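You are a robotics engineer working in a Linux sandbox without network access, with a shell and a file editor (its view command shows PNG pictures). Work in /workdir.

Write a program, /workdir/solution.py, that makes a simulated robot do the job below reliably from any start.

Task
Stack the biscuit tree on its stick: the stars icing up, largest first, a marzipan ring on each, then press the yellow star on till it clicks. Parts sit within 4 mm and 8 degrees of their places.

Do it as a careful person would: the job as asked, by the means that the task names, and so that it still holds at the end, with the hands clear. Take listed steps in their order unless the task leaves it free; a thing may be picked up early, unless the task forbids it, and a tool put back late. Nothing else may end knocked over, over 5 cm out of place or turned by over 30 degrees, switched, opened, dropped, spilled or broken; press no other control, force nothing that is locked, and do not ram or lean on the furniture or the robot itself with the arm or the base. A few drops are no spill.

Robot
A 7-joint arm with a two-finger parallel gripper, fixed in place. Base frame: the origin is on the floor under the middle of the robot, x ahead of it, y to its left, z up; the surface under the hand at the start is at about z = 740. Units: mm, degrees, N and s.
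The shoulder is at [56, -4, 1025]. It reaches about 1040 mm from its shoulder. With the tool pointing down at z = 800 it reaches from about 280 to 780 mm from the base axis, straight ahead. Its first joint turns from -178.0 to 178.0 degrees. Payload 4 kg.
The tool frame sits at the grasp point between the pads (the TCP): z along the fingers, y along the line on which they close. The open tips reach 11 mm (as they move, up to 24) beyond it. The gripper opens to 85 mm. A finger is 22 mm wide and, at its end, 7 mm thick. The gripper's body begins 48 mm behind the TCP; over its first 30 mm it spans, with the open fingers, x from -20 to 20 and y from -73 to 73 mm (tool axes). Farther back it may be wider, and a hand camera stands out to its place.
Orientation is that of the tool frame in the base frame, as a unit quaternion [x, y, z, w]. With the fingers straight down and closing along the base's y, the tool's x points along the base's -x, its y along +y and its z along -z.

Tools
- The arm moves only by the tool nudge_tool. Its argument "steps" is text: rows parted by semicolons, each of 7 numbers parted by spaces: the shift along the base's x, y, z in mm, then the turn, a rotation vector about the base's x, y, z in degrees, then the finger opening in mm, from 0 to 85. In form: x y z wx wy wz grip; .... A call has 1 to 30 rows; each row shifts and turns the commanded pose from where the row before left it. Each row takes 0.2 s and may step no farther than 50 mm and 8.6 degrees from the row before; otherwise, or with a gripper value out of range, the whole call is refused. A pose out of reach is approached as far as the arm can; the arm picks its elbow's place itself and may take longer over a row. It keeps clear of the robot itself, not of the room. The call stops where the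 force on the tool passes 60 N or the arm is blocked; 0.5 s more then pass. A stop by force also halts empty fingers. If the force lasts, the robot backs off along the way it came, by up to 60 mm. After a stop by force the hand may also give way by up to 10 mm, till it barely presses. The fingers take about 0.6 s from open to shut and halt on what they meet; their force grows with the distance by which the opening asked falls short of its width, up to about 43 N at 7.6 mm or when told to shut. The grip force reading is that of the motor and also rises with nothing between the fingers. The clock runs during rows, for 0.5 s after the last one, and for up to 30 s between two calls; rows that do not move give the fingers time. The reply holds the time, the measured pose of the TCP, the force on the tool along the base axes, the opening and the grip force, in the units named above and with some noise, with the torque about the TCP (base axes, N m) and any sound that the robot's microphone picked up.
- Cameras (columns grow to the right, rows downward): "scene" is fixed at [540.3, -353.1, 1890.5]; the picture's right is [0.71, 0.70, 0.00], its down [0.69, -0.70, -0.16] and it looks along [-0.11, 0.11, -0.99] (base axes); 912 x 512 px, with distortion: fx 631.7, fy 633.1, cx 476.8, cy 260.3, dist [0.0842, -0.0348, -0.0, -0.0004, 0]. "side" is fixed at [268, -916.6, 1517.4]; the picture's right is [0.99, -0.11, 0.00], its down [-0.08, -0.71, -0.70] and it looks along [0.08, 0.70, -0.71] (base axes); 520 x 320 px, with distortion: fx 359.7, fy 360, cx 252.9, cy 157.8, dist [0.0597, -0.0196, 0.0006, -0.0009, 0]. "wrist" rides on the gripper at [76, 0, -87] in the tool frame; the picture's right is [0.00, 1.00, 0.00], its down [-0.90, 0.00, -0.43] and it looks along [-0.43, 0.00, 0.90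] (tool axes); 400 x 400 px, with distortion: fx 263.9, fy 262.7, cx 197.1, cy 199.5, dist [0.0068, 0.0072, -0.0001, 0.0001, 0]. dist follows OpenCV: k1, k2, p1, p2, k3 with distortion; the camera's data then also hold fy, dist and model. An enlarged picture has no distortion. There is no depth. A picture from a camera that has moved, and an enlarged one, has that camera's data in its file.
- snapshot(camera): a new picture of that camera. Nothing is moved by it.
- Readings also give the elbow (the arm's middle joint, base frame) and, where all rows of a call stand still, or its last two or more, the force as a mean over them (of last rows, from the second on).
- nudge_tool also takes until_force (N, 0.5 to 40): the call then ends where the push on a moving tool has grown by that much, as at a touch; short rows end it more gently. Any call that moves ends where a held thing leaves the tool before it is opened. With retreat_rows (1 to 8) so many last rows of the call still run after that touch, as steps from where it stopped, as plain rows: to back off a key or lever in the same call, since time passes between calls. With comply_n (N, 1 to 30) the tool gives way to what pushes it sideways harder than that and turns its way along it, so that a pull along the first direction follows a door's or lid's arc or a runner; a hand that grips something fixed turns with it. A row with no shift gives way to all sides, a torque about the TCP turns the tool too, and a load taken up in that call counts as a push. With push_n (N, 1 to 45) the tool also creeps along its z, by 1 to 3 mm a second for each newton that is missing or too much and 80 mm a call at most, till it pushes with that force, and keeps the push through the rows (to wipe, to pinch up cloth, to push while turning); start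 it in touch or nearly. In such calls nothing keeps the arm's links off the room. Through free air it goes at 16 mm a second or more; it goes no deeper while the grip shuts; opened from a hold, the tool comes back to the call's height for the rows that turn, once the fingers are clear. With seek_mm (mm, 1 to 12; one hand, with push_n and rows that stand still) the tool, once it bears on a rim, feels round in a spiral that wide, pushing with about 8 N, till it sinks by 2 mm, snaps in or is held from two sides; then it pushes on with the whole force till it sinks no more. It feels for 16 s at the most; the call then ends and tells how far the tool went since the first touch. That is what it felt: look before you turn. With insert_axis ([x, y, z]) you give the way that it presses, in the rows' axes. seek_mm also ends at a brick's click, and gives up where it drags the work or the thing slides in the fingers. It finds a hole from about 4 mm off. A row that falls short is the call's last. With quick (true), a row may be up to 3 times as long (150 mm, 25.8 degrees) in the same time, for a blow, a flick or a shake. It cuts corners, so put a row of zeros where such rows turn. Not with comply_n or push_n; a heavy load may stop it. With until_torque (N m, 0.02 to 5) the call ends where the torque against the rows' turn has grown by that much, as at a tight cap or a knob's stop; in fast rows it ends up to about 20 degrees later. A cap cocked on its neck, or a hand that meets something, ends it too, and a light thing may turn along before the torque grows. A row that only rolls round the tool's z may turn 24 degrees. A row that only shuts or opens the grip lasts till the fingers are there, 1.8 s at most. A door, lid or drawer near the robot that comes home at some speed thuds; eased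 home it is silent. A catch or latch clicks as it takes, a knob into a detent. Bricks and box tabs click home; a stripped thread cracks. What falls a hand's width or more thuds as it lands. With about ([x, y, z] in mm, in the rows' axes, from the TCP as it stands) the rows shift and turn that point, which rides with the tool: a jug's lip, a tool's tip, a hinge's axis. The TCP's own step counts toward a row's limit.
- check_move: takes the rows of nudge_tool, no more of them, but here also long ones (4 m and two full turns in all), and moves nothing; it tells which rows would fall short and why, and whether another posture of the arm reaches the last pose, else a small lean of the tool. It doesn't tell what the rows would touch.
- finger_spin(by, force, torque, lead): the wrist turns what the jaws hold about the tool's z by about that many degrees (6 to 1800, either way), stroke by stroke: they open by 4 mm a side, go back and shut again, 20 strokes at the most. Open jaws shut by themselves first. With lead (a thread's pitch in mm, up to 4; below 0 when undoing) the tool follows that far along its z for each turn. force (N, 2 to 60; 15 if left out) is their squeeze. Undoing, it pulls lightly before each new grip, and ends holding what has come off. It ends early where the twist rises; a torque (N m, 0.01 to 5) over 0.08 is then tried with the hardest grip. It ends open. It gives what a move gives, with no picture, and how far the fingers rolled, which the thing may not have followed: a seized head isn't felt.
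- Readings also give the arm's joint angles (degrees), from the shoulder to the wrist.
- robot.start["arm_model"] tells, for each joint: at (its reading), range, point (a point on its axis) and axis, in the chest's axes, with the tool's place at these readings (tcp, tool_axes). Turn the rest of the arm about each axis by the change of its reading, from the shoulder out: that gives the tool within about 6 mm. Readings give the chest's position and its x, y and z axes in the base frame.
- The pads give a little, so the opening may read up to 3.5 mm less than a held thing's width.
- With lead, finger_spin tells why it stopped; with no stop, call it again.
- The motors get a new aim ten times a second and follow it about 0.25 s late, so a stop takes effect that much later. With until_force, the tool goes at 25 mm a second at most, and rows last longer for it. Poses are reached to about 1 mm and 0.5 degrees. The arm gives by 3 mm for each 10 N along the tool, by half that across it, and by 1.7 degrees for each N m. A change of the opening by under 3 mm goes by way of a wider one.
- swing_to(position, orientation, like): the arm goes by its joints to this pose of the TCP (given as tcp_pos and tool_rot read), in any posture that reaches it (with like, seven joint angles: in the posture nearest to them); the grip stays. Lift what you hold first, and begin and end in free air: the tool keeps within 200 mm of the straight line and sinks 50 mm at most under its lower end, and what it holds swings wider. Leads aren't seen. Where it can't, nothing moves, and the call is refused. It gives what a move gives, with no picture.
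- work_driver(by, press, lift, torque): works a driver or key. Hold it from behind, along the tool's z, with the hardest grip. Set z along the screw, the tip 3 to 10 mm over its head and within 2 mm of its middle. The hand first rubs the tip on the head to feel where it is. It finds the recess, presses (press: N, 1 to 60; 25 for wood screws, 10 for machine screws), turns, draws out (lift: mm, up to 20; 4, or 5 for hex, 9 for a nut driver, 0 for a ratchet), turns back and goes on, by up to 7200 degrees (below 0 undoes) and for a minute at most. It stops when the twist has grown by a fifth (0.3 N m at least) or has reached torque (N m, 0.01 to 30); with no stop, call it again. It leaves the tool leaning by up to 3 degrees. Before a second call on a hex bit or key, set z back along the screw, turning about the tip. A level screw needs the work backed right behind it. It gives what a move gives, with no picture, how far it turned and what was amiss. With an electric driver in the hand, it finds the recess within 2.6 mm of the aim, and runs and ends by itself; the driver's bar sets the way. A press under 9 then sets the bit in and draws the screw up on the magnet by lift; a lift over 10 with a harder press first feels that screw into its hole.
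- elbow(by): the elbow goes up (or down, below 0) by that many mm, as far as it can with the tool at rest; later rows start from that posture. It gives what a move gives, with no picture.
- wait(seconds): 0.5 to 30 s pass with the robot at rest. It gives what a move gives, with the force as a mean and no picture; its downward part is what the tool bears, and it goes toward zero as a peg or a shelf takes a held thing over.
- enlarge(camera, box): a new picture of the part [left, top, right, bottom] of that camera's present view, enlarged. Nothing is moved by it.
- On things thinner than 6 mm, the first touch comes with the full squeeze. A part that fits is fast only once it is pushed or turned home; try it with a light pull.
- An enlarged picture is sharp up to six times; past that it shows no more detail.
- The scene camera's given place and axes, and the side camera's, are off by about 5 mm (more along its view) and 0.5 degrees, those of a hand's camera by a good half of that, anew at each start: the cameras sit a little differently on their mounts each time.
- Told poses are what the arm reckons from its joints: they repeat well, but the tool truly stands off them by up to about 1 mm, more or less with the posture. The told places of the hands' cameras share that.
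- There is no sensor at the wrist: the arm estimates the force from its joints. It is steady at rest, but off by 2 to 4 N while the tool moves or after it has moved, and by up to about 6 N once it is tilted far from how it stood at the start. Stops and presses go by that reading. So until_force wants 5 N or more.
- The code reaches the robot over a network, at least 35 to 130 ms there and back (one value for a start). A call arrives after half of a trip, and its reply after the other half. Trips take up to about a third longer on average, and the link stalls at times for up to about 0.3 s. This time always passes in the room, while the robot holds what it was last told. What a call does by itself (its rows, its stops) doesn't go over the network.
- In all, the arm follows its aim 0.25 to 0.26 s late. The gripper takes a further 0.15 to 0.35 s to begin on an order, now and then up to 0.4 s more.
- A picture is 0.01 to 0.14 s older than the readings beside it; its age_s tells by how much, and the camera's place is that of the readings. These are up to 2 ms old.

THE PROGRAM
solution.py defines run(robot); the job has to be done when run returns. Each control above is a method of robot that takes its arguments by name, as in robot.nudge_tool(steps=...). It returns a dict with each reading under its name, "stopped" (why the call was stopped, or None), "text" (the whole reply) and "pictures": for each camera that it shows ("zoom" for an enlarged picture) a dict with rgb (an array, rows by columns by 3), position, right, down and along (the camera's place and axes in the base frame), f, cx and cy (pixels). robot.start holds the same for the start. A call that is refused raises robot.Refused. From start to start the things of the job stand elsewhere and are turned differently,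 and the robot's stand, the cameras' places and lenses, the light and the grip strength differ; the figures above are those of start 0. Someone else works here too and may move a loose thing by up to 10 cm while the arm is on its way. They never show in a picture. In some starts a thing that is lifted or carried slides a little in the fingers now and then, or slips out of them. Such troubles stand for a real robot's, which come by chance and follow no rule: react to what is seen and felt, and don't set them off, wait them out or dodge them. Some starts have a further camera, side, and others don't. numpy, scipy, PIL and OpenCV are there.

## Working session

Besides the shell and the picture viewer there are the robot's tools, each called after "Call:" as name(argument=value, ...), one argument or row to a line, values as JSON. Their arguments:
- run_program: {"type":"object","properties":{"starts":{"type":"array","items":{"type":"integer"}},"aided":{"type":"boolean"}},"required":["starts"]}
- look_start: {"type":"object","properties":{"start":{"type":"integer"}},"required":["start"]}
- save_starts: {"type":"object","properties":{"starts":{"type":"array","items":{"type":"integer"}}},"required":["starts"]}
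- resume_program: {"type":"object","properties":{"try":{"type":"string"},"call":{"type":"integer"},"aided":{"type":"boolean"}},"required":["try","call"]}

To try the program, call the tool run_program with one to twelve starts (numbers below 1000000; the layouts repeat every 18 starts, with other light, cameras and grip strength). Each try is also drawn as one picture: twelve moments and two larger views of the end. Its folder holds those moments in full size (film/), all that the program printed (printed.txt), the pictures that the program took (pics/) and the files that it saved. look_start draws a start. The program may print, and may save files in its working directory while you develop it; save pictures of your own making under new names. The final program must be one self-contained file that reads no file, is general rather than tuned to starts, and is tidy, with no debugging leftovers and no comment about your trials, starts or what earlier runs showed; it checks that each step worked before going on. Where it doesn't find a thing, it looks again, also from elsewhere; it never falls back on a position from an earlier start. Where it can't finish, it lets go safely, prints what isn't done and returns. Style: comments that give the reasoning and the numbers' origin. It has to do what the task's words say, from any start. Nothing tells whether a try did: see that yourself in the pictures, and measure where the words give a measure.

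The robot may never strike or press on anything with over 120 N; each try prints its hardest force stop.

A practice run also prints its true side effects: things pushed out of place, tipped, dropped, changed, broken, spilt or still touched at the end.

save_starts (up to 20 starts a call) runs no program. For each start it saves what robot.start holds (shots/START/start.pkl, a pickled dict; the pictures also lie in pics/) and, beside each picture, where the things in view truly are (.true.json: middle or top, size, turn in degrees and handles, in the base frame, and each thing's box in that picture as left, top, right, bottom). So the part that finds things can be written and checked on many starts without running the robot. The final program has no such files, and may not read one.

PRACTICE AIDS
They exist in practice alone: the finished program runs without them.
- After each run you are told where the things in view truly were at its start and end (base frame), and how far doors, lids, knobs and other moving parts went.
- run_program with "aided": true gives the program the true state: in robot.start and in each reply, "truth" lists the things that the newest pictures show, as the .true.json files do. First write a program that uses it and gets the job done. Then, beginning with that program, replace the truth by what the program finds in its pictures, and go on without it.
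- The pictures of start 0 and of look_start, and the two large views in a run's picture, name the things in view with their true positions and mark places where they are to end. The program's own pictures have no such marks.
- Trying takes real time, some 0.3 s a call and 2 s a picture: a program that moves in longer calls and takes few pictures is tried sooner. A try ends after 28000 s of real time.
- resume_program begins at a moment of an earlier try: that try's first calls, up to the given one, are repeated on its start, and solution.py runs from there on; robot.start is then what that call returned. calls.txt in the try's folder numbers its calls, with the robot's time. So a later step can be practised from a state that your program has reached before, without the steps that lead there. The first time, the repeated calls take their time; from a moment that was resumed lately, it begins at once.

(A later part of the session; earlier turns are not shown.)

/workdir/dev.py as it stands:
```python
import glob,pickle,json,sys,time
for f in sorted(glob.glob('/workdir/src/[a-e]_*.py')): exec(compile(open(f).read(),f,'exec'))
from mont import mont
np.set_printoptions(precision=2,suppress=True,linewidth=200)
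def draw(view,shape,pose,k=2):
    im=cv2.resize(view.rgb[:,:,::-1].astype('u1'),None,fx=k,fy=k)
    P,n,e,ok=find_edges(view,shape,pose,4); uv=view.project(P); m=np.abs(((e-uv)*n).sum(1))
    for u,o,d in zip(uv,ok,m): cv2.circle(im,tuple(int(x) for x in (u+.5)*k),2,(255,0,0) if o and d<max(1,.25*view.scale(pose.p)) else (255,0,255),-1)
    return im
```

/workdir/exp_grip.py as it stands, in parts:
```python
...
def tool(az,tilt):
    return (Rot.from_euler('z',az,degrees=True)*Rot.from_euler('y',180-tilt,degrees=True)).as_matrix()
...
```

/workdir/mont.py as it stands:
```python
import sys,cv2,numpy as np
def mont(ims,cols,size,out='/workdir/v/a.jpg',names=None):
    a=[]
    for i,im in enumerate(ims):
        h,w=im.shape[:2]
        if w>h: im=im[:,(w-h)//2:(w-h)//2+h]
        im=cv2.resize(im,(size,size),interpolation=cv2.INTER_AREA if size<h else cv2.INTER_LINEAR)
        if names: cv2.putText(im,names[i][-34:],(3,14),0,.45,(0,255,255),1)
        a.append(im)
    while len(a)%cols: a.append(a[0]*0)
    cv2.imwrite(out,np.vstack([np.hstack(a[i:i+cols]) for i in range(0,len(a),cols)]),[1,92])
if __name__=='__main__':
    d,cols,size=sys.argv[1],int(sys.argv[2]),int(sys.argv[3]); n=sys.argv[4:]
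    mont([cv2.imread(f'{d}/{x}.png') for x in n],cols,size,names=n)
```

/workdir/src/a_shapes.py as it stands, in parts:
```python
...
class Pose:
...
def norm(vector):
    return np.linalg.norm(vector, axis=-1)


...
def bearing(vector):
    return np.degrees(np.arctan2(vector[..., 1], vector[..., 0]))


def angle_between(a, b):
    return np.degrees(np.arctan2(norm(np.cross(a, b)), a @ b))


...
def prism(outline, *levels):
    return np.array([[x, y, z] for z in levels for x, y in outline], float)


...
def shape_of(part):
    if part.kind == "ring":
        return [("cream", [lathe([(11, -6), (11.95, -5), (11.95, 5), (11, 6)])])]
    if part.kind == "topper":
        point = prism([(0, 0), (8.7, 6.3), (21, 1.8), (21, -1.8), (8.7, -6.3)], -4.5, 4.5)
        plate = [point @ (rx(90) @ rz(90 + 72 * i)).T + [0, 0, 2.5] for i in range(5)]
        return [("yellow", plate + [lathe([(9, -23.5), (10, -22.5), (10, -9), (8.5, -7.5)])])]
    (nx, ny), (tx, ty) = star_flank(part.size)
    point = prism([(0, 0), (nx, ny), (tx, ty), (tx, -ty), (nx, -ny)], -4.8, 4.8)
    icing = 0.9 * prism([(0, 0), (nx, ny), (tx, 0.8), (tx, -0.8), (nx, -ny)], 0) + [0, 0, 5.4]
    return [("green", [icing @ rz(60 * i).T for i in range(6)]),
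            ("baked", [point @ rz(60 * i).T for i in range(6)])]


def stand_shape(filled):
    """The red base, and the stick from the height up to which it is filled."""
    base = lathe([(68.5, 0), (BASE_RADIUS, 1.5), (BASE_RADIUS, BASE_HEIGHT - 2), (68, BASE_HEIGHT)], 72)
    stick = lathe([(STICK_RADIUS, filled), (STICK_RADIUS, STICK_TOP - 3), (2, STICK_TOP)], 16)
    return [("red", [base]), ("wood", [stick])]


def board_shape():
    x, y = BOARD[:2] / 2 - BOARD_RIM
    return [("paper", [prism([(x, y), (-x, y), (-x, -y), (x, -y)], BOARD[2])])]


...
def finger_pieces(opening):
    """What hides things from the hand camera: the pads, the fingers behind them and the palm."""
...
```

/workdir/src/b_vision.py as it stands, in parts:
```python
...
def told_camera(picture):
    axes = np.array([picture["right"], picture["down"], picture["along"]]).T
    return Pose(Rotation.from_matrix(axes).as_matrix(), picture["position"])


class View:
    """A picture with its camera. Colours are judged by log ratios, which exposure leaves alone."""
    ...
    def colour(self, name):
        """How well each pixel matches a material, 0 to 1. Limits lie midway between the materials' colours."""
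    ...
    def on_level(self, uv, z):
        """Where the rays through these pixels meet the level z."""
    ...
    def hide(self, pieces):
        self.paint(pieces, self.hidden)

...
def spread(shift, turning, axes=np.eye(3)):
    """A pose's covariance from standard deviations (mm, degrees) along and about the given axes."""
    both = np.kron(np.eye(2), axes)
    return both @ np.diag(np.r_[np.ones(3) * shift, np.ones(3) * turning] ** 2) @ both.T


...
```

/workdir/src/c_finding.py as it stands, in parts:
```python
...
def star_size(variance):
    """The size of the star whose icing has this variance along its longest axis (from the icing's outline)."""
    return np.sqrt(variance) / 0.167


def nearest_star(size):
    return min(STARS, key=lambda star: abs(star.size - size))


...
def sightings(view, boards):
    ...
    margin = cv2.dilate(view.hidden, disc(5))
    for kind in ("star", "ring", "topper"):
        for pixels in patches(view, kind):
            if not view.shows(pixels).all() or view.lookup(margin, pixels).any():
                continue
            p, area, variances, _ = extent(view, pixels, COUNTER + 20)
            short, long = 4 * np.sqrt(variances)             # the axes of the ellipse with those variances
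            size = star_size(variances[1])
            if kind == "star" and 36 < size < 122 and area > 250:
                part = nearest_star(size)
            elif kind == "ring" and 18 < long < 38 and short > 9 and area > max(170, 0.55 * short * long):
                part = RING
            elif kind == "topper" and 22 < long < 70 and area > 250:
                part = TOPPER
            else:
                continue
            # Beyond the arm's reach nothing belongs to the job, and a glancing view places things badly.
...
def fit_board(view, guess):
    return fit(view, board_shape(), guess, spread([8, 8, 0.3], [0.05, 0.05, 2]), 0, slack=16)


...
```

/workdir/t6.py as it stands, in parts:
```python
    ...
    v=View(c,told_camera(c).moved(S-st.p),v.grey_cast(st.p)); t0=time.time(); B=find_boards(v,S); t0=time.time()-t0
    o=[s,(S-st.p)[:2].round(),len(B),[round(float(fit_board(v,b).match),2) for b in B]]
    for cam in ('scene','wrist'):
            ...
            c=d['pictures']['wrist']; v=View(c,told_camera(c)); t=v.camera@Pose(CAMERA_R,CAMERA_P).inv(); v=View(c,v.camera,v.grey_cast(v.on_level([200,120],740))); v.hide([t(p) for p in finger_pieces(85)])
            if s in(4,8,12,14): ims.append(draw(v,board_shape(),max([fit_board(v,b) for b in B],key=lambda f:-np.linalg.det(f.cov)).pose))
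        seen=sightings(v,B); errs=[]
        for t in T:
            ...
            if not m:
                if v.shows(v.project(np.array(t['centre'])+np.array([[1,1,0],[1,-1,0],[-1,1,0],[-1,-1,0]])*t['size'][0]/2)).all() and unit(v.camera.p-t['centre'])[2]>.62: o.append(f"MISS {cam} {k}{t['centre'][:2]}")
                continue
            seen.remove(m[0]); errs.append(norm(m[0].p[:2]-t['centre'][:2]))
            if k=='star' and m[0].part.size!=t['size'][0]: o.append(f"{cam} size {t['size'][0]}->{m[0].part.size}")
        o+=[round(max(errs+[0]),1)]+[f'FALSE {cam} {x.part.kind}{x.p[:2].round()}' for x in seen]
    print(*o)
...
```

Call:
run_program(
  starts=[0,12,7],
  aided=true,
)

```text
start 0: the program ran to its end; ended at 27 s after 17 calls; force stops 0; side effects: none; picture: runs/007_start0/film.png
truly, at the start (base frame, mm): tree stand middle [581.0, -171.0, 834.0], turned -133.0 degrees; star biscuit middle [693.0, 188.0, 759.0], turned 152.0 degrees; marzipan ring middle [579.0, 142.0, 746.0], turned -81.0 degrees; star biscuit middle [238.0, -354.0, 755.0], turned 146.0 degrees; marzipan ring middle [563.0, -264.0, 746.0], turned -74.0 degrees; star biscuit middle [595.0, -459.0, 745.0], turned 164.0 degrees; marzipan ring middle [861.0, 36.0, 746.0], turned 78.0 degrees; star biscuit middle [685.0, -55.0, 763.0], turned 11.0 degrees; marzipan ring middle [341.0, -267.0, 764.0], turned -77.0 degrees; star biscuit middle [462.0, -515.0, 745.0], turned -29.0 degrees; marzipan ring middle [474.0, -102.0, 746.0], turned -86.0 degrees; star biscuit middle [858.0, -54.0, 761.0], turned -135.0 degrees; marzipan ring middle [373.0, -211.0, 764.0], turned -168.0 degrees; star biscuit middle [757.0, -199.0, 745.0], turned -79.0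 degrees; marzipan ring middle [323.0, -125.0, 746.0], turned -148.0 degrees; sugar star middle [650.0, -266.0, 763.0], turned 59.0 degrees
truly, at the end (base frame, mm): tree stand middle [581.0, -171.0, 834.0], turned -133.0 degrees; star biscuit middle [693.0, 188.0, 759.0], turned 152.0 degrees; marzipan ring middle [579.0, 142.0, 746.0], turned -81.0 degrees; star biscuit middle [238.0, -354.0, 755.0], turned 146.0 degrees; marzipan ring middle [563.0, -264.0, 746.0], turned -74.0 degrees; star biscuit middle [595.0, -459.0, 745.0], turned 164.0 degrees; marzipan ring middle [861.0, 36.0, 746.0], turned 78.0 degrees; star biscuit middle [685.0, -55.0, 763.0], turned 11.0 degrees; marzipan ring middle [341.0, -267.0, 764.0], turned -77.0 degrees; star biscuit middle [462.0, -515.0, 745.0], turned -29.0 degrees; marzipan ring middle [474.0, -102.0, 746.0], turned -86.0 degrees; star biscuit middle [858.0, -54.0, 761.0], turned -135.0 degrees; marzipan ring middle [373.0, -211.0, 764.0], turned -168.0 degrees; star biscuit middle [757.0, -199.0, 745.0], turned -79.0 degrees; marzipan ring middle [323.0, -125.0, 746.0], turned -148.0 degrees; sugar star middle [650.0, -266.0, 763.0], turned 59.0 degrees
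go [ 501.4  -20.9 1080. ] 85 -> 1.3 [500.8, -20.8, 1079.8] [0. 0. 0.] [-0.6, 0.2, -0.5] 85.2 0.1 None [-44.  46. -94.  77.  47. 102. 141.] []
swing [642.7 173.1 984.5] [17. 25.  0. 95.  0. 30.  0.] -> 9.1 [642.8, 173.1, 984.5] [16.3, 24.9, -0.3, 94.8, 0.6, 29.6, -0.4] None
swing [ 224.6 -327.3  984.6] [-63.  -3.   0. 128.   0.  30.   0.] -> 13.5 [224.7, -327.1, 985.0] [-63.4, -3.1, 0.4, 128.0, -0.7, 30.1, 1.2] None
swing [ 546.9 -417.7  967.7] [-41.  29.   0.  93.  -0.  25.   0.] -> 16.0 [547.1, -417.3, 967.9] [-41.0, 29.1, -0.6, 92.8, 1.0, 24.7, -0.7] None
swing [642.9 -51.3 990.6] [-5. 23.  0. 96. -0. 34.  0.] -> 18.4 [642.7, -51.0, 991.1] [-5.3, 22.7, -0.2, 95.5, 0.1, 33.8, 0.0] None
swing [ 435.  -480.4  972.3] [-52.  27.   0.  93.  -0.  32.   0.] -> 21.3 [434.8, -481.0, 972.6] [-52.2, 26.7, 0.2, 93.0, -0.3, 31.8, 0.4] None
swing [760.7 -47.4 971. ] [-4. 34.  0. 90.  0. 13.  0.] -> 24.4 [761.0, -46.6, 970.6] [-3.5, 33.6, 0.4, 90.5, 0.0, 13.5, -0.2] None
swing [ 686.4 -178.8  964.6] [-16.  30.   0.  94.  -0.  20.   0.] -> 25.8 [685.8, -178.7, 964.8] [-15.6, 29.5, 0.8, 94.9, -1.9, 19.2, 1.8] None
swing [ 606.9 -246.6  989.6] [-24.  24.   0.  94.   0.  32.   0.] -> 27.4 [606.9, -247.0, 989.8] [-23.7, 24.0, 1.1, 94.5, -1.0, 32.0, 0.9] None

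start 12: the program ran to its end; ended at 27 s after 17 calls; force stops 0; side effects: none; picture: runs/007_start12/film.png
truly, at the start (base frame, mm): tree stand middle [542.0, -258.0, 834.0], turned -134.0 degrees; star biscuit middle [677.0, -348.0, 745.0], turned -129.0 degrees; marzipan ring middle [682.0, -127.0, 764.0], turned 129.0 degrees; star biscuit middle [314.0, -405.0, 763.0], turned -113.0 degrees; marzipan ring middle [355.0, -154.0, 746.0], turned 75.0 degrees; star biscuit middle [516.0, -503.0, 745.0], turned -94.0 degrees; marzipan ring middle [647.0, 119.0, 746.0], turned 82.0 degrees; star biscuit middle [752.0, -202.0, 763.0], turned -93.0 degrees; marzipan ring middle [561.0, -113.0, 746.0], turned -12.0 degrees; star biscuit middle [377.0, -553.0, 763.0], turned 67.0 degrees; marzipan ring middle [253.0, -258.0, 746.0], turned -167.0 degrees; star biscuit middle [748.0, 92.0, 745.0], turned 131.0 degrees; marzipan ring middle [486.0, -102.0, 746.0], turned -48.0 degrees; star biscuit middle [846.0, 13.0, 745.0], turned -76.0 degrees; marzipan ring middle [177.0, -330.0, 746.0], turned 164.0 degrees; sugar star middle [500.0, -141.0, 763.0], turned 52.0 degrees
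truly, at the end (base frame, mm): tree stand middle [542.0, -258.0, 834.0], turned -134.0 degrees; star biscuit middle [677.0, -348.0, 745.0], turned -129.0 degrees; marzipan ring middle [682.0, -127.0, 764.0], turned 129.0 degrees; star biscuit middle [314.0, -405.0, 763.0], turned -113.0 degrees; marzipan ring middle [355.0, -154.0, 746.0], turned 75.0 degrees; star biscuit middle [516.0, -503.0, 745.0], turned -94.0 degrees; marzipan ring middle [647.0, 119.0, 746.0], turned 82.0 degrees; star biscuit middle [752.0, -202.0, 763.0], turned -93.0 degrees; marzipan ring middle [561.0, -113.0, 746.0], turned -12.0 degrees; star biscuit middle [377.0, -553.0, 763.0], turned 67.0 degrees; marzipan ring middle [253.0, -258.0, 746.0], turned -167.0 degrees; star biscuit middle [748.0, 92.0, 745.0], turned 131.0 degrees; marzipan ring middle [486.0, -102.0, 746.0], turned -48.0 degrees; star biscuit middle [846.0, 13.0, 745.0], turned -76.0 degrees; marzipan ring middle [177.0, -330.0, 746.0], turned 164.0 degrees; sugar star middle [500.0, -141.0, 763.0], turned 52.0 degrees
go [ 454.8  -66.9 1080. ] 85 -> 1.3 [454.5, -67.2, 1079.9] [0. 0. 0.] [0.1, 0.2, 0.1] 85.2 0.0 None [   8.   12.   23.   87.   -5.   82. -165.] []
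swing [ 619.1 -315.3  966.8] [-29.  29.   0.  94.   0.  23.  -0.] -> 10.3 [618.9, -315.3, 966.5] [-29.7, 29.0, -0.1, 93.7, -0.1, 23.2, 0.1] None
swing [ 298.1 -379.6  992.6] [-58.   7.   0. 115.  -0.  32.   0.] -> 12.3 [298.0, -379.5, 993.2] [-55.7, 7.0, 2.9, 115.6, -1.5, 32.4, 1.6] None
swing [ 480.2 -463.5  970.3] [-48.  28.   0.  93.   0.  28.  -0.] -> 14.1 [480.7, -463.3, 970.0] [-47.2, 27.9, 0.9, 92.9, -0.5, 28.4, 0.5] None
swing [ 682.8 -181.8  983. ] [-16.  28.   0.  93.   0.  23.  -0.] -> 16.4 [683.0, -181.7, 982.6] [-17.0, 28.2, -0.9, 92.9, 0.9, 23.1, -0.7] None
swing [ 358.9 -521.5  991.7] [-60.  25.   0.  91.   0.  38.   0.] -> 19.2 [358.9, -521.7, 992.2] [-59.9, 25.2, 0.9, 90.7, -1.4, 37.4, 1.3] None
swing [684.5  83.5 967.5] [ 8. 28.  0. 96.  0. 23.  0.] -> 22.9 [684.1, 83.7, 967.5] [6.3, 27.8, -1.7, 95.4, 1.6, 23.4, -1.1] None
swing [752.7  11.5 956.9] [ 1. 34.  0. 92. -0. 13.  0.] -> 24.4 [752.7, 11.3, 956.7] [0.5, 33.9, -0.5, 92.0, 0.6, 13.1, -0.5] None
swing [ 471.5 -131.9  992.6] [-18.   5.   0. 118.  -0.  32.   0.] -> 26.5 [471.7, -131.9, 993.2] [-14.5, 4.9, 4.0, 118.1, -1.4, 31.9, 1.5] None

start 7: the program ran to its end; ended at 31 s after 18 calls; force stops 0; side effects: none; picture: runs/007_start7/film.png
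truly, at the start (base frame, mm): tree stand middle [562.0, -200.0, 834.0], turned -146.0 degrees; star biscuit middle [818.0, -99.0, 758.0], turned -87.0 degrees; marzipan ring middle [455.0, -148.0, 746.0], turned -150.0 degrees; star biscuit middle [361.0, -329.0, 763.0], turned 138.0 degrees; marzipan ring middle [452.0, -21.0, 746.0], turned 77.0 degrees; star biscuit middle [519.0, -417.0, 757.0], turned -120.0 degrees; marzipan ring middle [528.0, -71.0, 746.0], turned 122.0 degrees; star biscuit middle [736.0, 110.0, 761.0], turned -44.0 degrees; marzipan ring middle [373.0, -503.0, 764.0], turned 4.0 degrees; star biscuit middle [232.0, -448.0, 745.0], turned -16.0 degrees; marzipan ring middle [366.0, -176.0, 751.0], turned 133.0 degrees; star biscuit middle [679.0, 192.0, 745.0], turned -32.0 degrees; marzipan ring middle [436.0, -279.0, 764.0], turned -158.0 degrees; star biscuit middle [721.0, -252.0, 745.0], turned -156.0 degrees; marzipan ring middle [394.0, -142.0, 746.0], turned 41.0 degrees; sugar star middle [174.0, -290.0, 763.0], turned 63.0 degrees
truly, at the end (base frame, mm): tree stand middle [562.0, -200.0, 834.0], turned -146.0 degrees; star biscuit middle [818.0, -99.0, 758.0], turned -87.0 degrees; marzipan ring middle [455.0, -148.0, 746.0], turned -150.0 degrees; star biscuit middle [361.0, -329.0, 763.0], turned 138.0 degrees; marzipan ring middle [452.0, -21.0, 746.0], turned 77.0 degrees; star biscuit middle [519.0, -417.0, 757.0], turned -120.0 degrees; marzipan ring middle [528.0, -71.0, 746.0], turned 122.0 degrees; star biscuit middle [736.0, 110.0, 761.0], turned -44.0 degrees; marzipan ring middle [373.0, -503.0, 764.0], turned 4.0 degrees; star biscuit middle [232.0, -448.0, 745.0], turned -16.0 degrees; marzipan ring middle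 [366.0, -176.0, 751.0], turned 133.0 degrees; star biscuit middle [679.0, 192.0, 745.0], turned -32.0 degrees; marzipan ring middle [436.0, -279.0, 764.0], turned -158.0 degrees; star biscuit middle [721.0, -252.0, 745.0], turned -156.0 degrees; marzipan ring middle [394.0, -142.0, 746.0], turned 41.0 degrees; sugar star middle [174.0, -290.0, 763.0], turned 63.0 degrees
go [ 475.5  -35.6 1080. ] 85 -> 1.3 [475.5, -35.3, 1080.1] [0. 0. 0.] [0.9, -0.5, 0.5] 85.2 0.1 None [-50.  33. -79.  82.  32.  91. 154.] []
swing [732.3 -87.8 972.8] [-7. 31.  0. 92. -0. 17.  0.] -> 9.8 [732.3, -87.6, 972.8] [-7.9, 31.3, -0.3, 91.9, -0.6, 17.4, 0.9] None
swing [ 340.8 -306.9  992.6] [-48.   3.   0. 120.  -0.  32.   0.] -> 12.5 [339.6, -306.6, 993.1] [-42.2, 2.7, 5.8, 120.3, -0.8, 32.0, 1.0] None
swing [ 493.  -393.3  985.8] [-42.  24.   0.  94.  -0.  36.   0.] -> 14.8 [493.1, -393.4, 985.3] [-42.0, 23.8, 0.4, 94.0, 0.1, 35.9, 0.1] None
swing [675.8 100.2 984.3] [ 9. 26.  0. 94.  0. 27.  0.] -> 18.0 [676.0, 100.2, 984.3] [9.0, 26.0, -0.1, 94.5, 0.1, 26.5, 0.0] None
swing [ 221.3 -420.1  974.6] [-69.   9.   0. 117.  -0.  29.   0.] -> 22.4 [220.6, -420.5, 975.2] [-65.0, 8.7, 5.0, 117.5, -2.4, 28.6, 2.5] None
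swing [ 340.1 -161.1  980.6] [-30.  -9.   0. 134.  -0.  30.   0.] -> 25.0 [340.4, -160.8, 980.7] [-31.1, -9.0, -0.9, 133.8, -0.3, 30.2, 0.6] None
swing [632.8 177.7 971.4] [17. 25.  0. 96. -0. 29.  0.] -> 28.1 [632.7, 177.7, 971.2] [17.2, 25.2, -0.1, 96.4, 0.8, 28.7, -0.9] None
swing [ 658.1 -228.   966.5] [-21.  29.   0.  95.  -0.  22.   0.] -> 30.7 [658.0, -228.0, 966.3] [-21.2, 28.7, -0.1, 94.8, -0.7, 21.9, 1.0] None
it found no way there; nothing moved
```

```bash
cd /workdir && python3 -c "
from mont import *
n=['007_start12/star108','007_start12/star78','007_start12/star58','007_start12/star48','007_start0/star48','007_start0/star58','007_start0/star108','007_start0/suga41','007_start7/star78','007_start7/marz24','007_start7/star48','007_start7/star88']
mont([cv2.imread('runs/%s.png'%x) for x in n],4,400,names=n)"
```

```text
(no output)
```

View /workdir/v/a.jpg

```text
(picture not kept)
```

```bash
cd /workdir && cat > t8.py <<'E'
from dev import *
for s in (12,0,7):
  for n,r,t,last in pickle.load(open(f'runs/007_start{s}/log.pkl','rb')):
    if not n.startswith('star') or t['tilt']: continue
    c=r['pictures']['zoom']; v=View(c,told_camera(c)); part=nearest_star(t['size'][0])
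    g=Pose(rz(t['yaw']),t['centre'])
    f=fit(v,shape_of(part)[:1],g,spread([8,8,.01],[.01,.01,3]),10)
    o=[]
    for col,z in(('green',5.4),('baked',4.5)):
        m=(v.colour(col)>.5) if col=='green' else ((v.colour('green')>.3)|((v.colour('baked')>.5)&(v.rgb[...,0]>95)))
        m=cv2.morphologyEx(m.astype('u1'),cv2.MORPH_CLOSE,np.ones((3,3)))
        k=max(cv2.findContours(cv2.resize(m,None,fx=3,fy=3,interpolation=0),0,1)[0],key=cv2.contourArea)[:,0]
        P=f.pose.inv()(v.on_level((k-1)/3,f.pose.p[2]+z)); a=np.radians(np.abs((bearing(P)+30)%60-30)); rr=norm(P[:,:2])
        x,y=rr*np.cos(a),rr*np.sin(a); R=part.size/2
        sel=(a<np.radians(25))&(y>(3.5 if col=='green' else 2.6))&(rr<R)
        pf=np.polyfit(x[sel],y[sel],1); sel&=np.abs(np.polyval(pf,x)-y)<.6; pf=np.polyfit(x[sel],y[sel],1)
        notch=pf[1]/(0.5-pf[0]*.866)
        o+=[col,'notch %.2f (%.3f) y(R) %.2f x(y=.8)-R %.2f rmax-R %.2f slope %.3f'%(notch,notch/part.size,np.polyval(pf,R),(0.8-pf[1])/pf[0]-R,np.percentile(rr,99)-R,pf[0])]
    print(s,n,round(angle_between(-UP,g.p-v.camera.p)),*o)
E
python3 t8.py
```

```text
12 star108 9 green notch 25.92 (0.240) y(R) -1.72 x(y=.8)-R -5.41 rmax-R -5.01 slope -0.465 baked notch 28.79 (0.267) y(R) 2.22 x(y=.8)-R 3.39 rmax-R 0.14 slope -0.419
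12 star98 0 green notch 23.35 (0.238) y(R) -1.64 x(y=.8)-R -5.27 rmax-R -5.02 slope -0.463 baked notch 26.04 (0.266) y(R) 1.89 x(y=.8)-R 2.59 rmax-R -0.19 slope -0.421
12 star88 5 green notch 20.70 (0.235) y(R) -1.59 x(y=.8)-R -5.22 rmax-R -4.96 slope -0.458 baked notch 23.45 (0.266) y(R) 2.12 x(y=.8)-R 3.25 rmax-R 0.15 slope -0.405
12 star78 10 green notch 18.04 (0.231) y(R) -1.54 x(y=.8)-R -5.19 rmax-R -4.85 slope -0.452 baked notch 20.41 (0.262) y(R) 3.13 x(y=.8)-R 7.03 rmax-R 29.19 slope -0.332
12 star68 1 green notch 15.25 (0.224) y(R) -0.74 x(y=.8)-R -3.83 rmax-R -4.52 slope -0.402 baked notch 17.87 (0.263) y(R) 2.90 x(y=.8)-R 6.44 rmax-R 14.74 slope -0.326
12 star58 8 green notch 11.48 (0.198) y(R) 1.87 x(y=.8)-R 5.28 rmax-R -7.81 slope -0.203 baked notch 14.54 (0.251) y(R) 2.89 x(y=.8)-R 7.84 rmax-R 0.85 slope -0.267
12 star48 16 green notch 8.72 (0.182) y(R) 3.37 x(y=.8)-R 42.92 rmax-R -6.82 slope -0.060 baked notch 11.28 (0.235) y(R) 3.51 x(y=.8)-R 18.13 rmax-R 1.99 slope -0.150
0 star88 8 green notch 20.96 (0.238) y(R) -1.38 x(y=.8)-R -4.75 rmax-R -4.45 slope -0.459 baked notch 23.63 (0.269) y(R) 2.29 x(y=.8)-R 3.67 rmax-R 0.52 slope -0.405
0 star78 3 green notch 18.28 (0.234) y(R) -1.35 x(y=.8)-R -4.76 rmax-R -4.55 slope -0.453 baked notch 20.97 (0.269) y(R) 2.07 x(y=.8)-R 3.13 rmax-R 0.25 slope -0.404
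0 star68 3 green notch 15.60 (0.229) y(R) -1.39 x(y=.8)-R -4.89 rmax-R -4.54 slope -0.448 baked notch 18.26 (0.269) y(R) 2.17 x(y=.8)-R 3.59 rmax-R 0.36 slope -0.382
0 star48 11 green notch 8.81 (0.184) y(R) 3.22 x(y=.8)-R 33.30 rmax-R -6.79 slope -0.073 baked notch 12.24 (0.255) y(R) 3.00 x(y=.8)-R 9.46 rmax-R 1.15 slope -0.233
7 star98 0 green notch 23.10 (0.236) y(R) -1.81 x(y=.8)-R -5.66 rmax-R -5.32 slope -0.461 baked notch 25.83 (0.264) y(R) 1.77 x(y=.8)-R 2.31 rmax-R -0.50 slope -0.419
7 star68 0 green notch 13.93 (0.205) y(R) 1.40 x(y=.8)-R 2.36 rmax-R -4.47 slope -0.254 baked notch 16.99 (0.250) y(R) 2.73 x(y=.8)-R 6.43 rmax-R 0.65 slope -0.299
7 star58 4 green notch 10.81 (0.186) y(R) 2.85 x(y=.8)-R 15.72 rmax-R -7.38 slope -0.130 baked notch 13.50 (0.233) y(R) 3.25 x(y=.8)-R 12.11 rmax-R 1.06 slope -0.202
7 star48 9 green notch 8.90 (0.185) y(R) 3.57 x(y=.8)-R 51.35 rmax-R -6.46 slope -0.054 baked notch 9.98 (0.208) y(R) 4.19 x(y=.8)-R 64.81 rmax-R 1.86 slope -0.052
```

```bash
cd /workdir && python3 - <<'E'
s=open('src/a_shapes.py').read()
s=s.replace('''    icing = 0.9 * prism([(0, 0), (nx, ny), (tx, 0.8), (tx, -0.8), (nx, -ny)], 0) + [0, 0, 5.4]
''','''    nx, ny, tx = nx - 2.35, ny - 1.35, tx - 5                  # the icing leaves a border free
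    icing = prism([(0, 0), (nx, ny), (tx, 0.8), (tx, -0.8), (nx, -ny)], 5.4)
''')
open('src/a_shapes.py','w').write(s)
E
python3 t8.py | grep -E "star(48|58|68)"
```

```text
12 star68 1 green notch 15.49 (0.228) y(R) -1.32 x(y=.8)-R -4.81 rmax-R -4.72 slope -0.440 baked notch 17.84 (0.262) y(R) 2.53 x(y=.8)-R 5.01 rmax-R 15.14 slope -0.345
12 star58 8 green notch 12.81 (0.221) y(R) -1.43 x(y=.8)-R -5.09 rmax-R -8.40 slope -0.437 baked notch 15.46 (0.266) y(R) 2.17 x(y=.8)-R 3.86 rmax-R 0.17 slope -0.356
12 star48 16 green notch 10.18 (0.212) y(R) -1.24 x(y=.8)-R -4.89 rmax-R -7.61 slope -0.417 baked notch 12.67 (0.264) y(R) 2.30 x(y=.8)-R 4.82 rmax-R 1.30 slope -0.310
0 star68 3 green notch 15.58 (0.229) y(R) -1.34 x(y=.8)-R -4.82 rmax-R -4.55 slope -0.445 baked notch 18.24 (0.268) y(R) 2.19 x(y=.8)-R 3.65 rmax-R 0.42 slope -0.381
0 star48 11 green notch 10.32 (0.215) y(R) -0.99 x(y=.8)-R -4.39 rmax-R -7.44 slope -0.408 baked notch 12.81 (0.267) y(R) 2.23 x(y=.8)-R 4.43 rmax-R 1.12 slope -0.323
7 star68 0 green notch 15.28 (0.225) y(R) -1.51 x(y=.8)-R -5.24 rmax-R -5.05 slope -0.441 baked notch 17.87 (0.263) y(R) 1.96 x(y=.8)-R 3.08 rmax-R -0.11 slope -0.377
7 star58 4 green notch 12.63 (0.218) y(R) -1.37 x(y=.8)-R -5.10 rmax-R -8.48 slope -0.425 baked notch 15.11 (0.260) y(R) 2.02 x(y=.8)-R 3.50 rmax-R -0.06 slope -0.348
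7 star48 9 green notch 9.90 (0.206) y(R) -0.49 x(y=.8)-R -3.65 rmax-R -7.77 slope -0.353 baked notch 12.30 (0.256) y(R) 2.34 x(y=.8)-R 5.38 rmax-R 0.51 slope -0.286
```

```bash
cd /workdir && cat > t9.py <<'E'
from dev import *
L=dict(pickle.load(open('runs/004_start0/log.pkl','rb')))
ims=[]
for n in ['cal%d'%i for i in range(6)]+['ring_in','ring_over']:
    r=L[n]; c=list(r['pictures'].values())[0]; v=View(c,told_camera(c)); tool=v.camera@Pose(CAMERA_R,CAMERA_P).inv()
    if n[:3]=='cal':
        v.hide([tool(p) for p in finger_pieces(r['last']['grip_width'])])
        f=fit(v,stand_shape(20),Pose(p=[581,-171,740]),spread(10,[.4,.4,.01]),15,slack=5)
        print(n,f.pose.p,f.match,np.sqrt(np.diag(f.cov)),v.camera.p-f.pose.p,tool.p-r['last']['tcp_pos'])
        ims.append(draw(v,stand_shape(20),f.pose))
    else: ims.append(c['rgb'][:,:,::-1].copy())
mont(ims,4,480)
for s in range(0,18,3):
    d=pickle.load(open(f'shots/{s}/start.pkl','rb')); print(d['chest position'],d['chest axes'],d['tcp_pos'],np.round(d['joint angles']))
print(d['arm_model'])
E
python3 t9.py
```

```text
cal0 [ 581.92 -168.64  734.87] 0.9090909090909091 [0.15 0.14 0.56 0.12 0.12 0.01] [  2.48  -2.56 404.73] [0.3  0.34 0.06]
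cal1 [ 580.6  -168.75  734.96] 0.7608695652173914 [0.22 0.15 0.64 0.08 0.14 0.01] [ 82.6  -23.65 393.24] [ 0.5   0.16 -0.17]
cal2 [ 583.95 -173.41  742.41] 0.7906976744186046 [0.16 0.37 0.53 0.19 0.08 0.01] [ -35.35 -180.19  337.39] [ 0.22  0.45 -0.01]
cal3 [ 578.64 -175.32  742.28] 0.7650273224043715 [0.47 0.22 0.47 0.11 0.21 0.01] [-259.04  -90.78  268.92] [ 0.2   0.26 -0.11]
cal4 [ 577.64 -169.68  742.02] 0.8524590163934426 [0.42 0.51 0.62 0.2  0.17 0.01] [-175.54  211.78  269.78] [ 0.21  0.74 -0.11]
cal5 [ 580.08 -169.2   742.1 ] 0.8255813953488372 [0.2  0.35 0.55 0.2  0.1  0.01] [ 64.92 173.1  337.5 ] [0.45 0.5  0.02]
[-0.0, -0.2, 1024.7] [[1.0, -0.0002, 0.0], [0.0002, 1.0, 0.0], [0.0, 0.0, 1.0]] [501.4, -20.9, 1060.6] [-45.  47. -94.  80.  48.  99. 140.]
[-0.0, 0.0, 1025.0] [[1.0, -0.0002, 0.0], [0.0002, 1.0, 0.0], [0.0, 0.0, 1.0]] [523.6, 4.1, 1015.2] [-34.  34. -60.  82.  30.  80. 154.]
[-0.1, -0.0, 1024.7] [[1.0, -0.0002, 0.0], [0.0002, 1.0, 0.0], [0.0, 0.0, 1.0]] [396.6, -344.9, 998.7] [ -44.   26.    3.   82.   -1.   72. -133.]
[-0.1, -0.2, 1024.9] [[1.0, -0.0002, 0.0], [0.0002, 1.0, 0.0], [0.0, 0.0, 1.0]] [456.5, 56.4, 1048.1] [-36.  24. -64.  90.  22.  80. 150.]
[-0.1, 0.0, 1024.8] [[1.0, -0.0002, 0.0], [0.0002, 1.0, 0.0], [0.0, 0.0, 1.0]] [454.8, -66.9, 1093.0] [   8.   12.   23.   85.   -5.   84. -165.]
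[0.1, -0.1, 1024.7] [[1.0, -0.0002, 0.0], [0.0002, 1.0, 0.0], [0.0, 0.0, 1.0]] [452.1, -285.1, 1029.2] [ -20.   26.   26.   78.  -11.   78. -134.]
{'at': [-19.76, 25.8, 26.1, 78.23, -11.23, 78.46, -134.09], 'range': [[-175.0, 175.0], [-126.0, 126.0], [-175.0, 175.0], [2.0, 145.0], [-175.0, 175.0], [-117.0, 117.0], [-175.0, 175.0]], 'point': [[60.0, 0.0, -128.4], [58.2, -5.1, 0.0], [142.2, -42.0, 189.4], [232.7, -68.4, 377.6], [379.3, -210.4, 334.9], [451.8, -284.7, 313.9], [452.0, -284.8, 146.4]], 'axis': [[0.0, 0.0, 1.0], [0.3381, 0.9411, 0.0], [-0.4096, 0.1471, -0.9003], [0.6764, 0.7113, -0.1915], [-0.6829, 0.7029, 0.1989], [0.7172, 0.6969, -0.0005], [-0.0005, 0.0013, 1.0]], 'slides': [False, False, False, False, False, False, False], 'tcp': [452.0, -285.0, 4.4], 'tool_axes': [[-1.0, -0.0015, -0.0005], [-0.0015, 1.0, -0.0013], [0.0005, -0.0013, -1.0]]}
```

View /workdir/v/a.jpg

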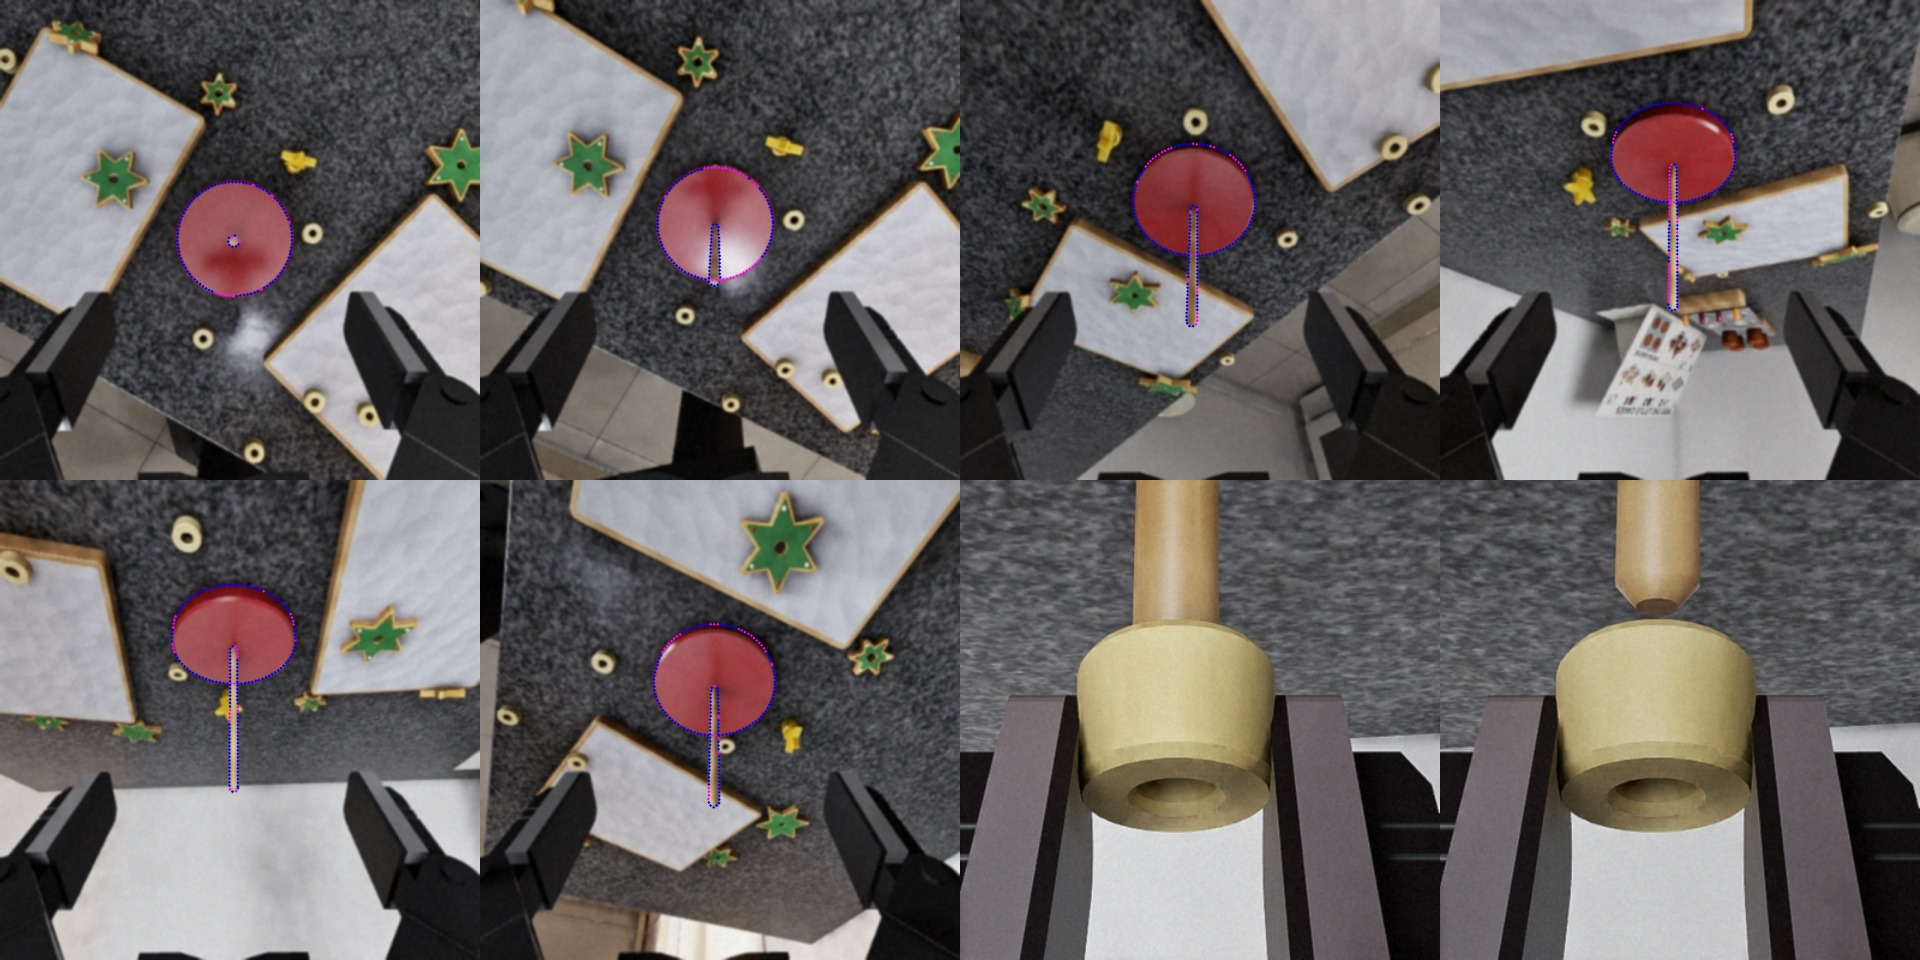

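```bash
cd /workdir && python3 - <<'E'
import re,numpy as np
for l in open('runs/004_start0/printed.txt'):
    m=re.match(r'go \[(.*?)\] (\S+) -> (\S+) \[(.*?)\] \[(.*?)\] \[(.*?)\] (\S+) (\S+) (.*?)\[',l)
    if m:
        c=np.array(m[1].split(),float); p=np.array(m[4].split(','),float)
        print(c.round(),m[2][:4],(p-c).round(1),m[5],'F',m[6],m[7],m[8],m[9][:20])
    elif l.startswith('swing'): print('swing')
E
```

```text
[ 500.  -20. 1100.] 85 [0.1 0.1 0.2] 0. 0. 0. F -0.7, 0.4, -0.4 85.2 0.1 None 
swing
swing
swing
swing
swing
swing
swing
swing
swing
[ 566. -466.  801.] 58 [ 0.2  0.1 -0.4]  0.02 -0.02  0.24 F -2.1, 1.4, -1.5 58.0 0.1 None 
[ 566. -466.  766.] 58 [ 0.4 -0.4 -0.5]  0.02 -0.02  0.24 F -1.1, 1.0, 1.1 58.0 0.0 None 
[ 566. -466.  766.] 58 [ 0.4 -0.6 -0.7] -0.1   0.08  0.22 F 0.5, -0.2, 0.1 58.0 0.0 None 
[ 566. -466.  766.] 58 [ 0.4 -0.8 -0.6] -0.19  0.07  0.08 F 0.8, -0.3, -0.3 58.0 0.1 None 
[ 566. -466.  766.] 46 [-0.4  0.1 -1. ] -0.19  0.07  0.08 F -1.3, 1.0, 0.6 46.4 1.3 None 
[ 566. -466.  766.] 43 [ 0.  -0.2  0.5] -0.2  -0.04  0.19 F -1.1, 1.7, 3.3 45.1 6.4 None 
[ 566. -466.  766.] 42 [-0.1 -0.2  0.5] -0.19 -0.16  0.19 F -1.2, 1.6, 3.9 45.1 11.7 None 
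[ 566. -466.  766.] 41 [-0.1 -0.2  0.5] -0.19 -0.16  0.19 F -1.2, 1.5, 3.8 45.1 15.7 None 
[ 566. -466.  826.] 41 [  0.6   0.3 -18.1] -0.31 -0.31  0.28 F 0.2, 1.4, 1.1 40.0 0.1 stopped in row 4: th
[ 566. -466.  980.] 41 [ -0.5   1.  -18. ] -0.21  0.07  0.19 F 0.6, 3.3, -0.7 40.0 0.1 None 
[ 553. -179.  961.] 41 [ -0.6   0.3 -17.4] -0.3  -0.45 -0.13 F -0.6, 2.9, 2.2 40.0 0.0 None 
[ 553. -179.  933.] 41 [  0.2   0.6 -18.2] -0.19 -0.43 -0.1  F 0.1, 2.8, 2.7 40.0 0.1 None 
[ 553. -179.  787.] 41 [ 0.   0.3 -1.5] -0.19 -0.43 -0.1  F 0.4, 3.3, 2.1 40.0 0.2 stopped in row 15: t
[ 553. -178.  785.] 56 [0.1 0.2 0. ] -0.23 -0.33  0.01 F 0.4, 3.0, -0.2 55.9 0.1 None 
[ 532. -184.  830.] 56 [-0.9  0.1 -0.4] -0.21 -0.44  0.01 F -1.0, 3.0, 0.3 55.9 0.1 None 
[ 532. -184. 1000.] 56 [-0.8  0.1 -0.2] -0.3  -0.45 -0.13 F -1.5, 1.2, -2.1 55.9 0.0 None 
swing
swing
[472. -96. 802.] 38 [ 0.1  0.4 -0.7] -0.13  0.13 -0.1  F 0.6, 1.3, -1.2 37.9 0.0 None 
[472. -96. 767.] 38 [ 0.2  0.  -0.2] 0.04 0.05 0.11 F 1.0, 0.5, -0.2 37.9 0.0 None 
[472. -96. 767.] 38 [ 0.2  0.  -0.2]  0.11  0.09 -0.07 F 1.0, 0.5, -0.2 38.4 0.0 None 
[472. -96. 767.] 38 [ 0.4 -0.1 -0.1]  0.11  0.09 -0.07 F 1.2, 0.7, -0.1 38.4 0.0 None 
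[472. -96. 767.] 24 [ 0.3 -0.1 -0.2]  0.11  0.09 -0.07 F 1.4, 0.9, 0.1 24.0 0.1 None 
[472. -96. 767.] 23 [ 0.3 -0.1 -0.2]  0.11  0.09 -0.07 F 1.3, 1.0, 0.2 23.6 0.6 None 
[472. -96. 767.] 22 [ 0.4  0.  -0.2]  0.11  0.09 -0.07 F 1.1, 0.8, 0.1 23.2 3.7 None 
[472. -96. 767.] 21 [ 0.4  0.  -0.2]  0.11  0.09 -0.07 F 1.1, 0.6, 0.1 22.8 6.4 None 
[472. -96. 767.] 0 [0.4 0.  0. ]  0.04 -0.   -0.04 F 1.0, 0.1, 0.1 17.6 32.6 None 
[472. -96. 827.] 0 [ 0.1 -0.7  0.3]  0.04 -0.   -0.04 F 2.1, 0.9, -0.6 17.6 32.9 None 
[472. -96. 980.] 0 [ 0.1 -0.4 -0.5]  0.11  0.09 -0.07 F 1.9, 0.8, -0.9 17.6 33.3 None 
[ 578. -166.  962.] 0 [ 0.4 -0.2 -1.1] -0.09  0.28 -0.01 F 1.9, 2.1, 0.1 17.6 33.5 None 
[ 578. -166.  933.] 0 [ 0.2  0.  18.8] -0.17  0.03 -0.13 F 1.8, -0.1, 1.1 17.2 31.3 stopped in row 6: th
[ 578. -166.  798.] 0 [ 1.000e-01 -2.000e-01  1.537e+02] -0.24 -0.34 -0.09 F 2.2, 0.2, 0.3 17.2 31.1 stopped in row 2: th
[ 578. -166.  951.] 36 [-0.1  0.2 -0.2]  0.09  0.06 -0.03 F 2.5, 0.3, 0.2 36.0 0.0 None 
[ 560. -141.  991.] 36 [-0.1  0.9  0.2]  0.14 -0.08  0.02 F 2.3, 2.1, 0.3 36.0 0.1 None 
[ 560. -141. 1000.] 36 [0.6 0.  0.1]  0.11  0.01 -0.17 F 1.6, 1.5, -0.3 36.0 0.0 None 
swing
swing
[ 647. -271.  834.] 30 [0.4 0.  0.8] -0.03  0.19  0.09 F 0.3, 3.1, 0.9 30.0 0.0 None 
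[ 647. -271.  784.] 30 [ 0.3  0.1 -0.2] -0.03  0.19  0.09 F -1.1, 2.6, 1.3 30.0 0.1 None 
[ 647. -271.  784.] 0 [0.3 0.1 0. ] -0.03  0.19  0.09 F -0.9, 2.6, 1.7 9.2 43.0 None 
[ 647. -271. 1000.] 0 [-0.8 -0.4  0. ] -0.06  0.05 -0.03 F -1.7, 2.0, 0.5 9.2 43.2 None 
[ 576. -173.  979.] 0 [-0.5 -0.6  1.2] -0.25 -0.33 -0.06 F 0.9, -0.2, 3.5 9.2 42.9 None 
[ 576. -173.  975.] 0 [-0.3  0.8  0.9] -0.17 -0.2   0.07 F 1.0, 1.4, 1.0 9.2 42.9 None 
[ 576. -173.  971.] 0 [0.3 0.2 0.7] -0.08 -0.07  0.09 F 1.3, 1.8, 1.6 9.2 43.2 None 
[ 576. -173.  967.] 0 [0.3 0.1 1.1] -0.17 -0.2   0.07 F 1.5, 2.9, 3.6 9.2 42.8 None 
[ 576. -173.  963.] 0 [ 0.4 -0.1  0.4] -0.26 -0.34  0.06 F 2.0, 1.8, 0.9 9.2 43.1 None 
[ 576. -173.  959.] 0 [ 0.4 -0.6  0.4] -0.11 -0.42 -0.04 F 0.6, 2.6, 1.9 9.2 43.1 None 
[ 576. -173.  955.] 0 [ 0.3 -0.6  4.4] -0.02 -0.41  0.08 F -0.5, 2.1, 6.4 8.8 43.1 None 
[ 576. -173.  951.] 0 [ 0.3 -0.7  8.4] -0.01 -0.52  0.19 F -2.0, 2.8, 12.9 8.8 42.5 None 
[ 576. -173.  947.] 0 [ 0.3 -0.6 12.4] -0.11 -0.54  0.07 F -3.5, 3.5, 18.4 8.8 43.0 None 
[ 576. -173.  947.] 30 [ 0.6 -0.9 12. ] -0.11 -0.54  0.07 F -1.4, 4.0, -0.3 30.4 0.0 None 
[ 576. -173. 1007.] 30 [-0.1  0.2  0.5] -0.12  0.15  0.1  F -0.8, 3.3, 0.1 30.4 0.1 None 
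```

```bash
cd /workdir && python3 - <<'E'
s=open('src/c_finding.py').read()
s=s.replace("return np.sqrt(variance) / 0.167","return np.sqrt(variance) / 0.18 + 10")
s=s.replace('36 < size < 122 and area > 250','38 < size < 122 and area > 150')
open('src/c_finding.py','w').write(s)
s=open('t6.py').read()
s=s.replace("            if s in(4,8,12,14): ims.append(draw(v,board_shape(),max([fit_board(v,b) for b in B],key=lambda f:-np.linalg.det(f.cov)).pose))\n","")
s=s.replace("mont(ims,4,480)","").replace("f\"MISS {cam} {k}{t['centre'][:2]}\"","f\"MISS{cam[0]} {k}{np.array(t['centre'][:2],int)}\"").replace("{cam} size ","{cam[0]}:").replace("FALSE {cam}","FALSE{cam[0]}").replace("(S-st.p)[:2].round(),len(B),","")
open('t6.py','w').write(s)
E
python3 t6.py
```

```text
0 [0.94, 0.59] 7.0 MISSw star[693 188] MISSw ring[861  36] MISSw star[858 -54] 15.9
1 [0.66] 8.9 8.2
2 [0.67] s:108.0->98 s:98.0->88 s:88.0->78 s:78.0->68 s:68.0->58 MISSs ring[ 511 -301] s:58.0->48 MISSs topper[ 220 -257] 6.2 w:108.0->98 9.6
3 [0.59, 0.58] 16.9 FALSEs ring[1023.  148.] MISSw ring[ 672 -224] 18.3
4 [0.7] 7.4 MISSw ring[ 791 -124] 17.1 FALSEw ring[ 816. -121.]
5 [0.62, 0.63] s:108.0->98 s:68.0->58 11.2 MISSw ring[755 176] 2.2
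6 [] s:58.0->48 8.1 FALSEs ring[1062.   29.] w:98.0->108 MISSw ring[ 723 -243] 9.7 FALSEw ring[ 421. -542.]
7 [0.6] s:88.0->78 s:78.0->68 14.3 22.1 FALSEw ring[837. -54.]
8 [0.67, 0.68, 0.76] s:88.0->78 s:78.0->68 s:68.0->58 s:58.0->48 7.2 MISSw ring[ 504 -200] 15.4
9 [0.81, 0.69] MISSs topper[ 402 -175] 6.9 w:78.0->68 11.2
10 [0.55, 0.84, 0.69, 0.64] MISSs topper[  30 -430] 7.2 10.3 FALSEw ring[ 837. -126.]
11 [0.5] s:108.0->88 s:68.0->58 s:58.0->48 MISSs topper[ 361 -416] 19.8 5.3
12 [0.66, 0.68] MISSs ring[ 177 -330] 4.6 w:58.0->48 3.4 FALSEw ring[ 765. -242.]
13 [0.61, 0.57] 5.6 6.3
14 [0.58] s:88.0->78 9.6 17.8 FALSEw star[843. -62.]
15 [0.54] s:58.0->48 MISSs topper[ 348 -430] 9.0 FALSEs ring[156. 646.] FALSEs ring[218. 645.] w:78.0->68 w:58.0->48 14.8
16 [] 8.6 MISSw ring[ 530 -199] MISSw ring[ 525 -437] MISSw star[ 314 -607] MISSw ring[ 328 -512] 20.4 FALSEw ring[ 557. -438.]
17 [0.71] s:78.0->68 s:58.0->48 9.0 w:78.0->68 16.1
```

```bash
cd /workdir && python3 -c "
import cv2,numpy as np
a=[cv2.resize(cv2.imread(f'shots/{s}/pics/000_scene.png'),(608,341),interpolation=cv2.INTER_AREA) for s in (2,3,5,6,9,10,11,13,17)]
cv2.imwrite('v/a.jpg',np.vstack([np.hstack(a[i:i+3]) for i in (0,3,6)]))"
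```

```text
(no output)
```

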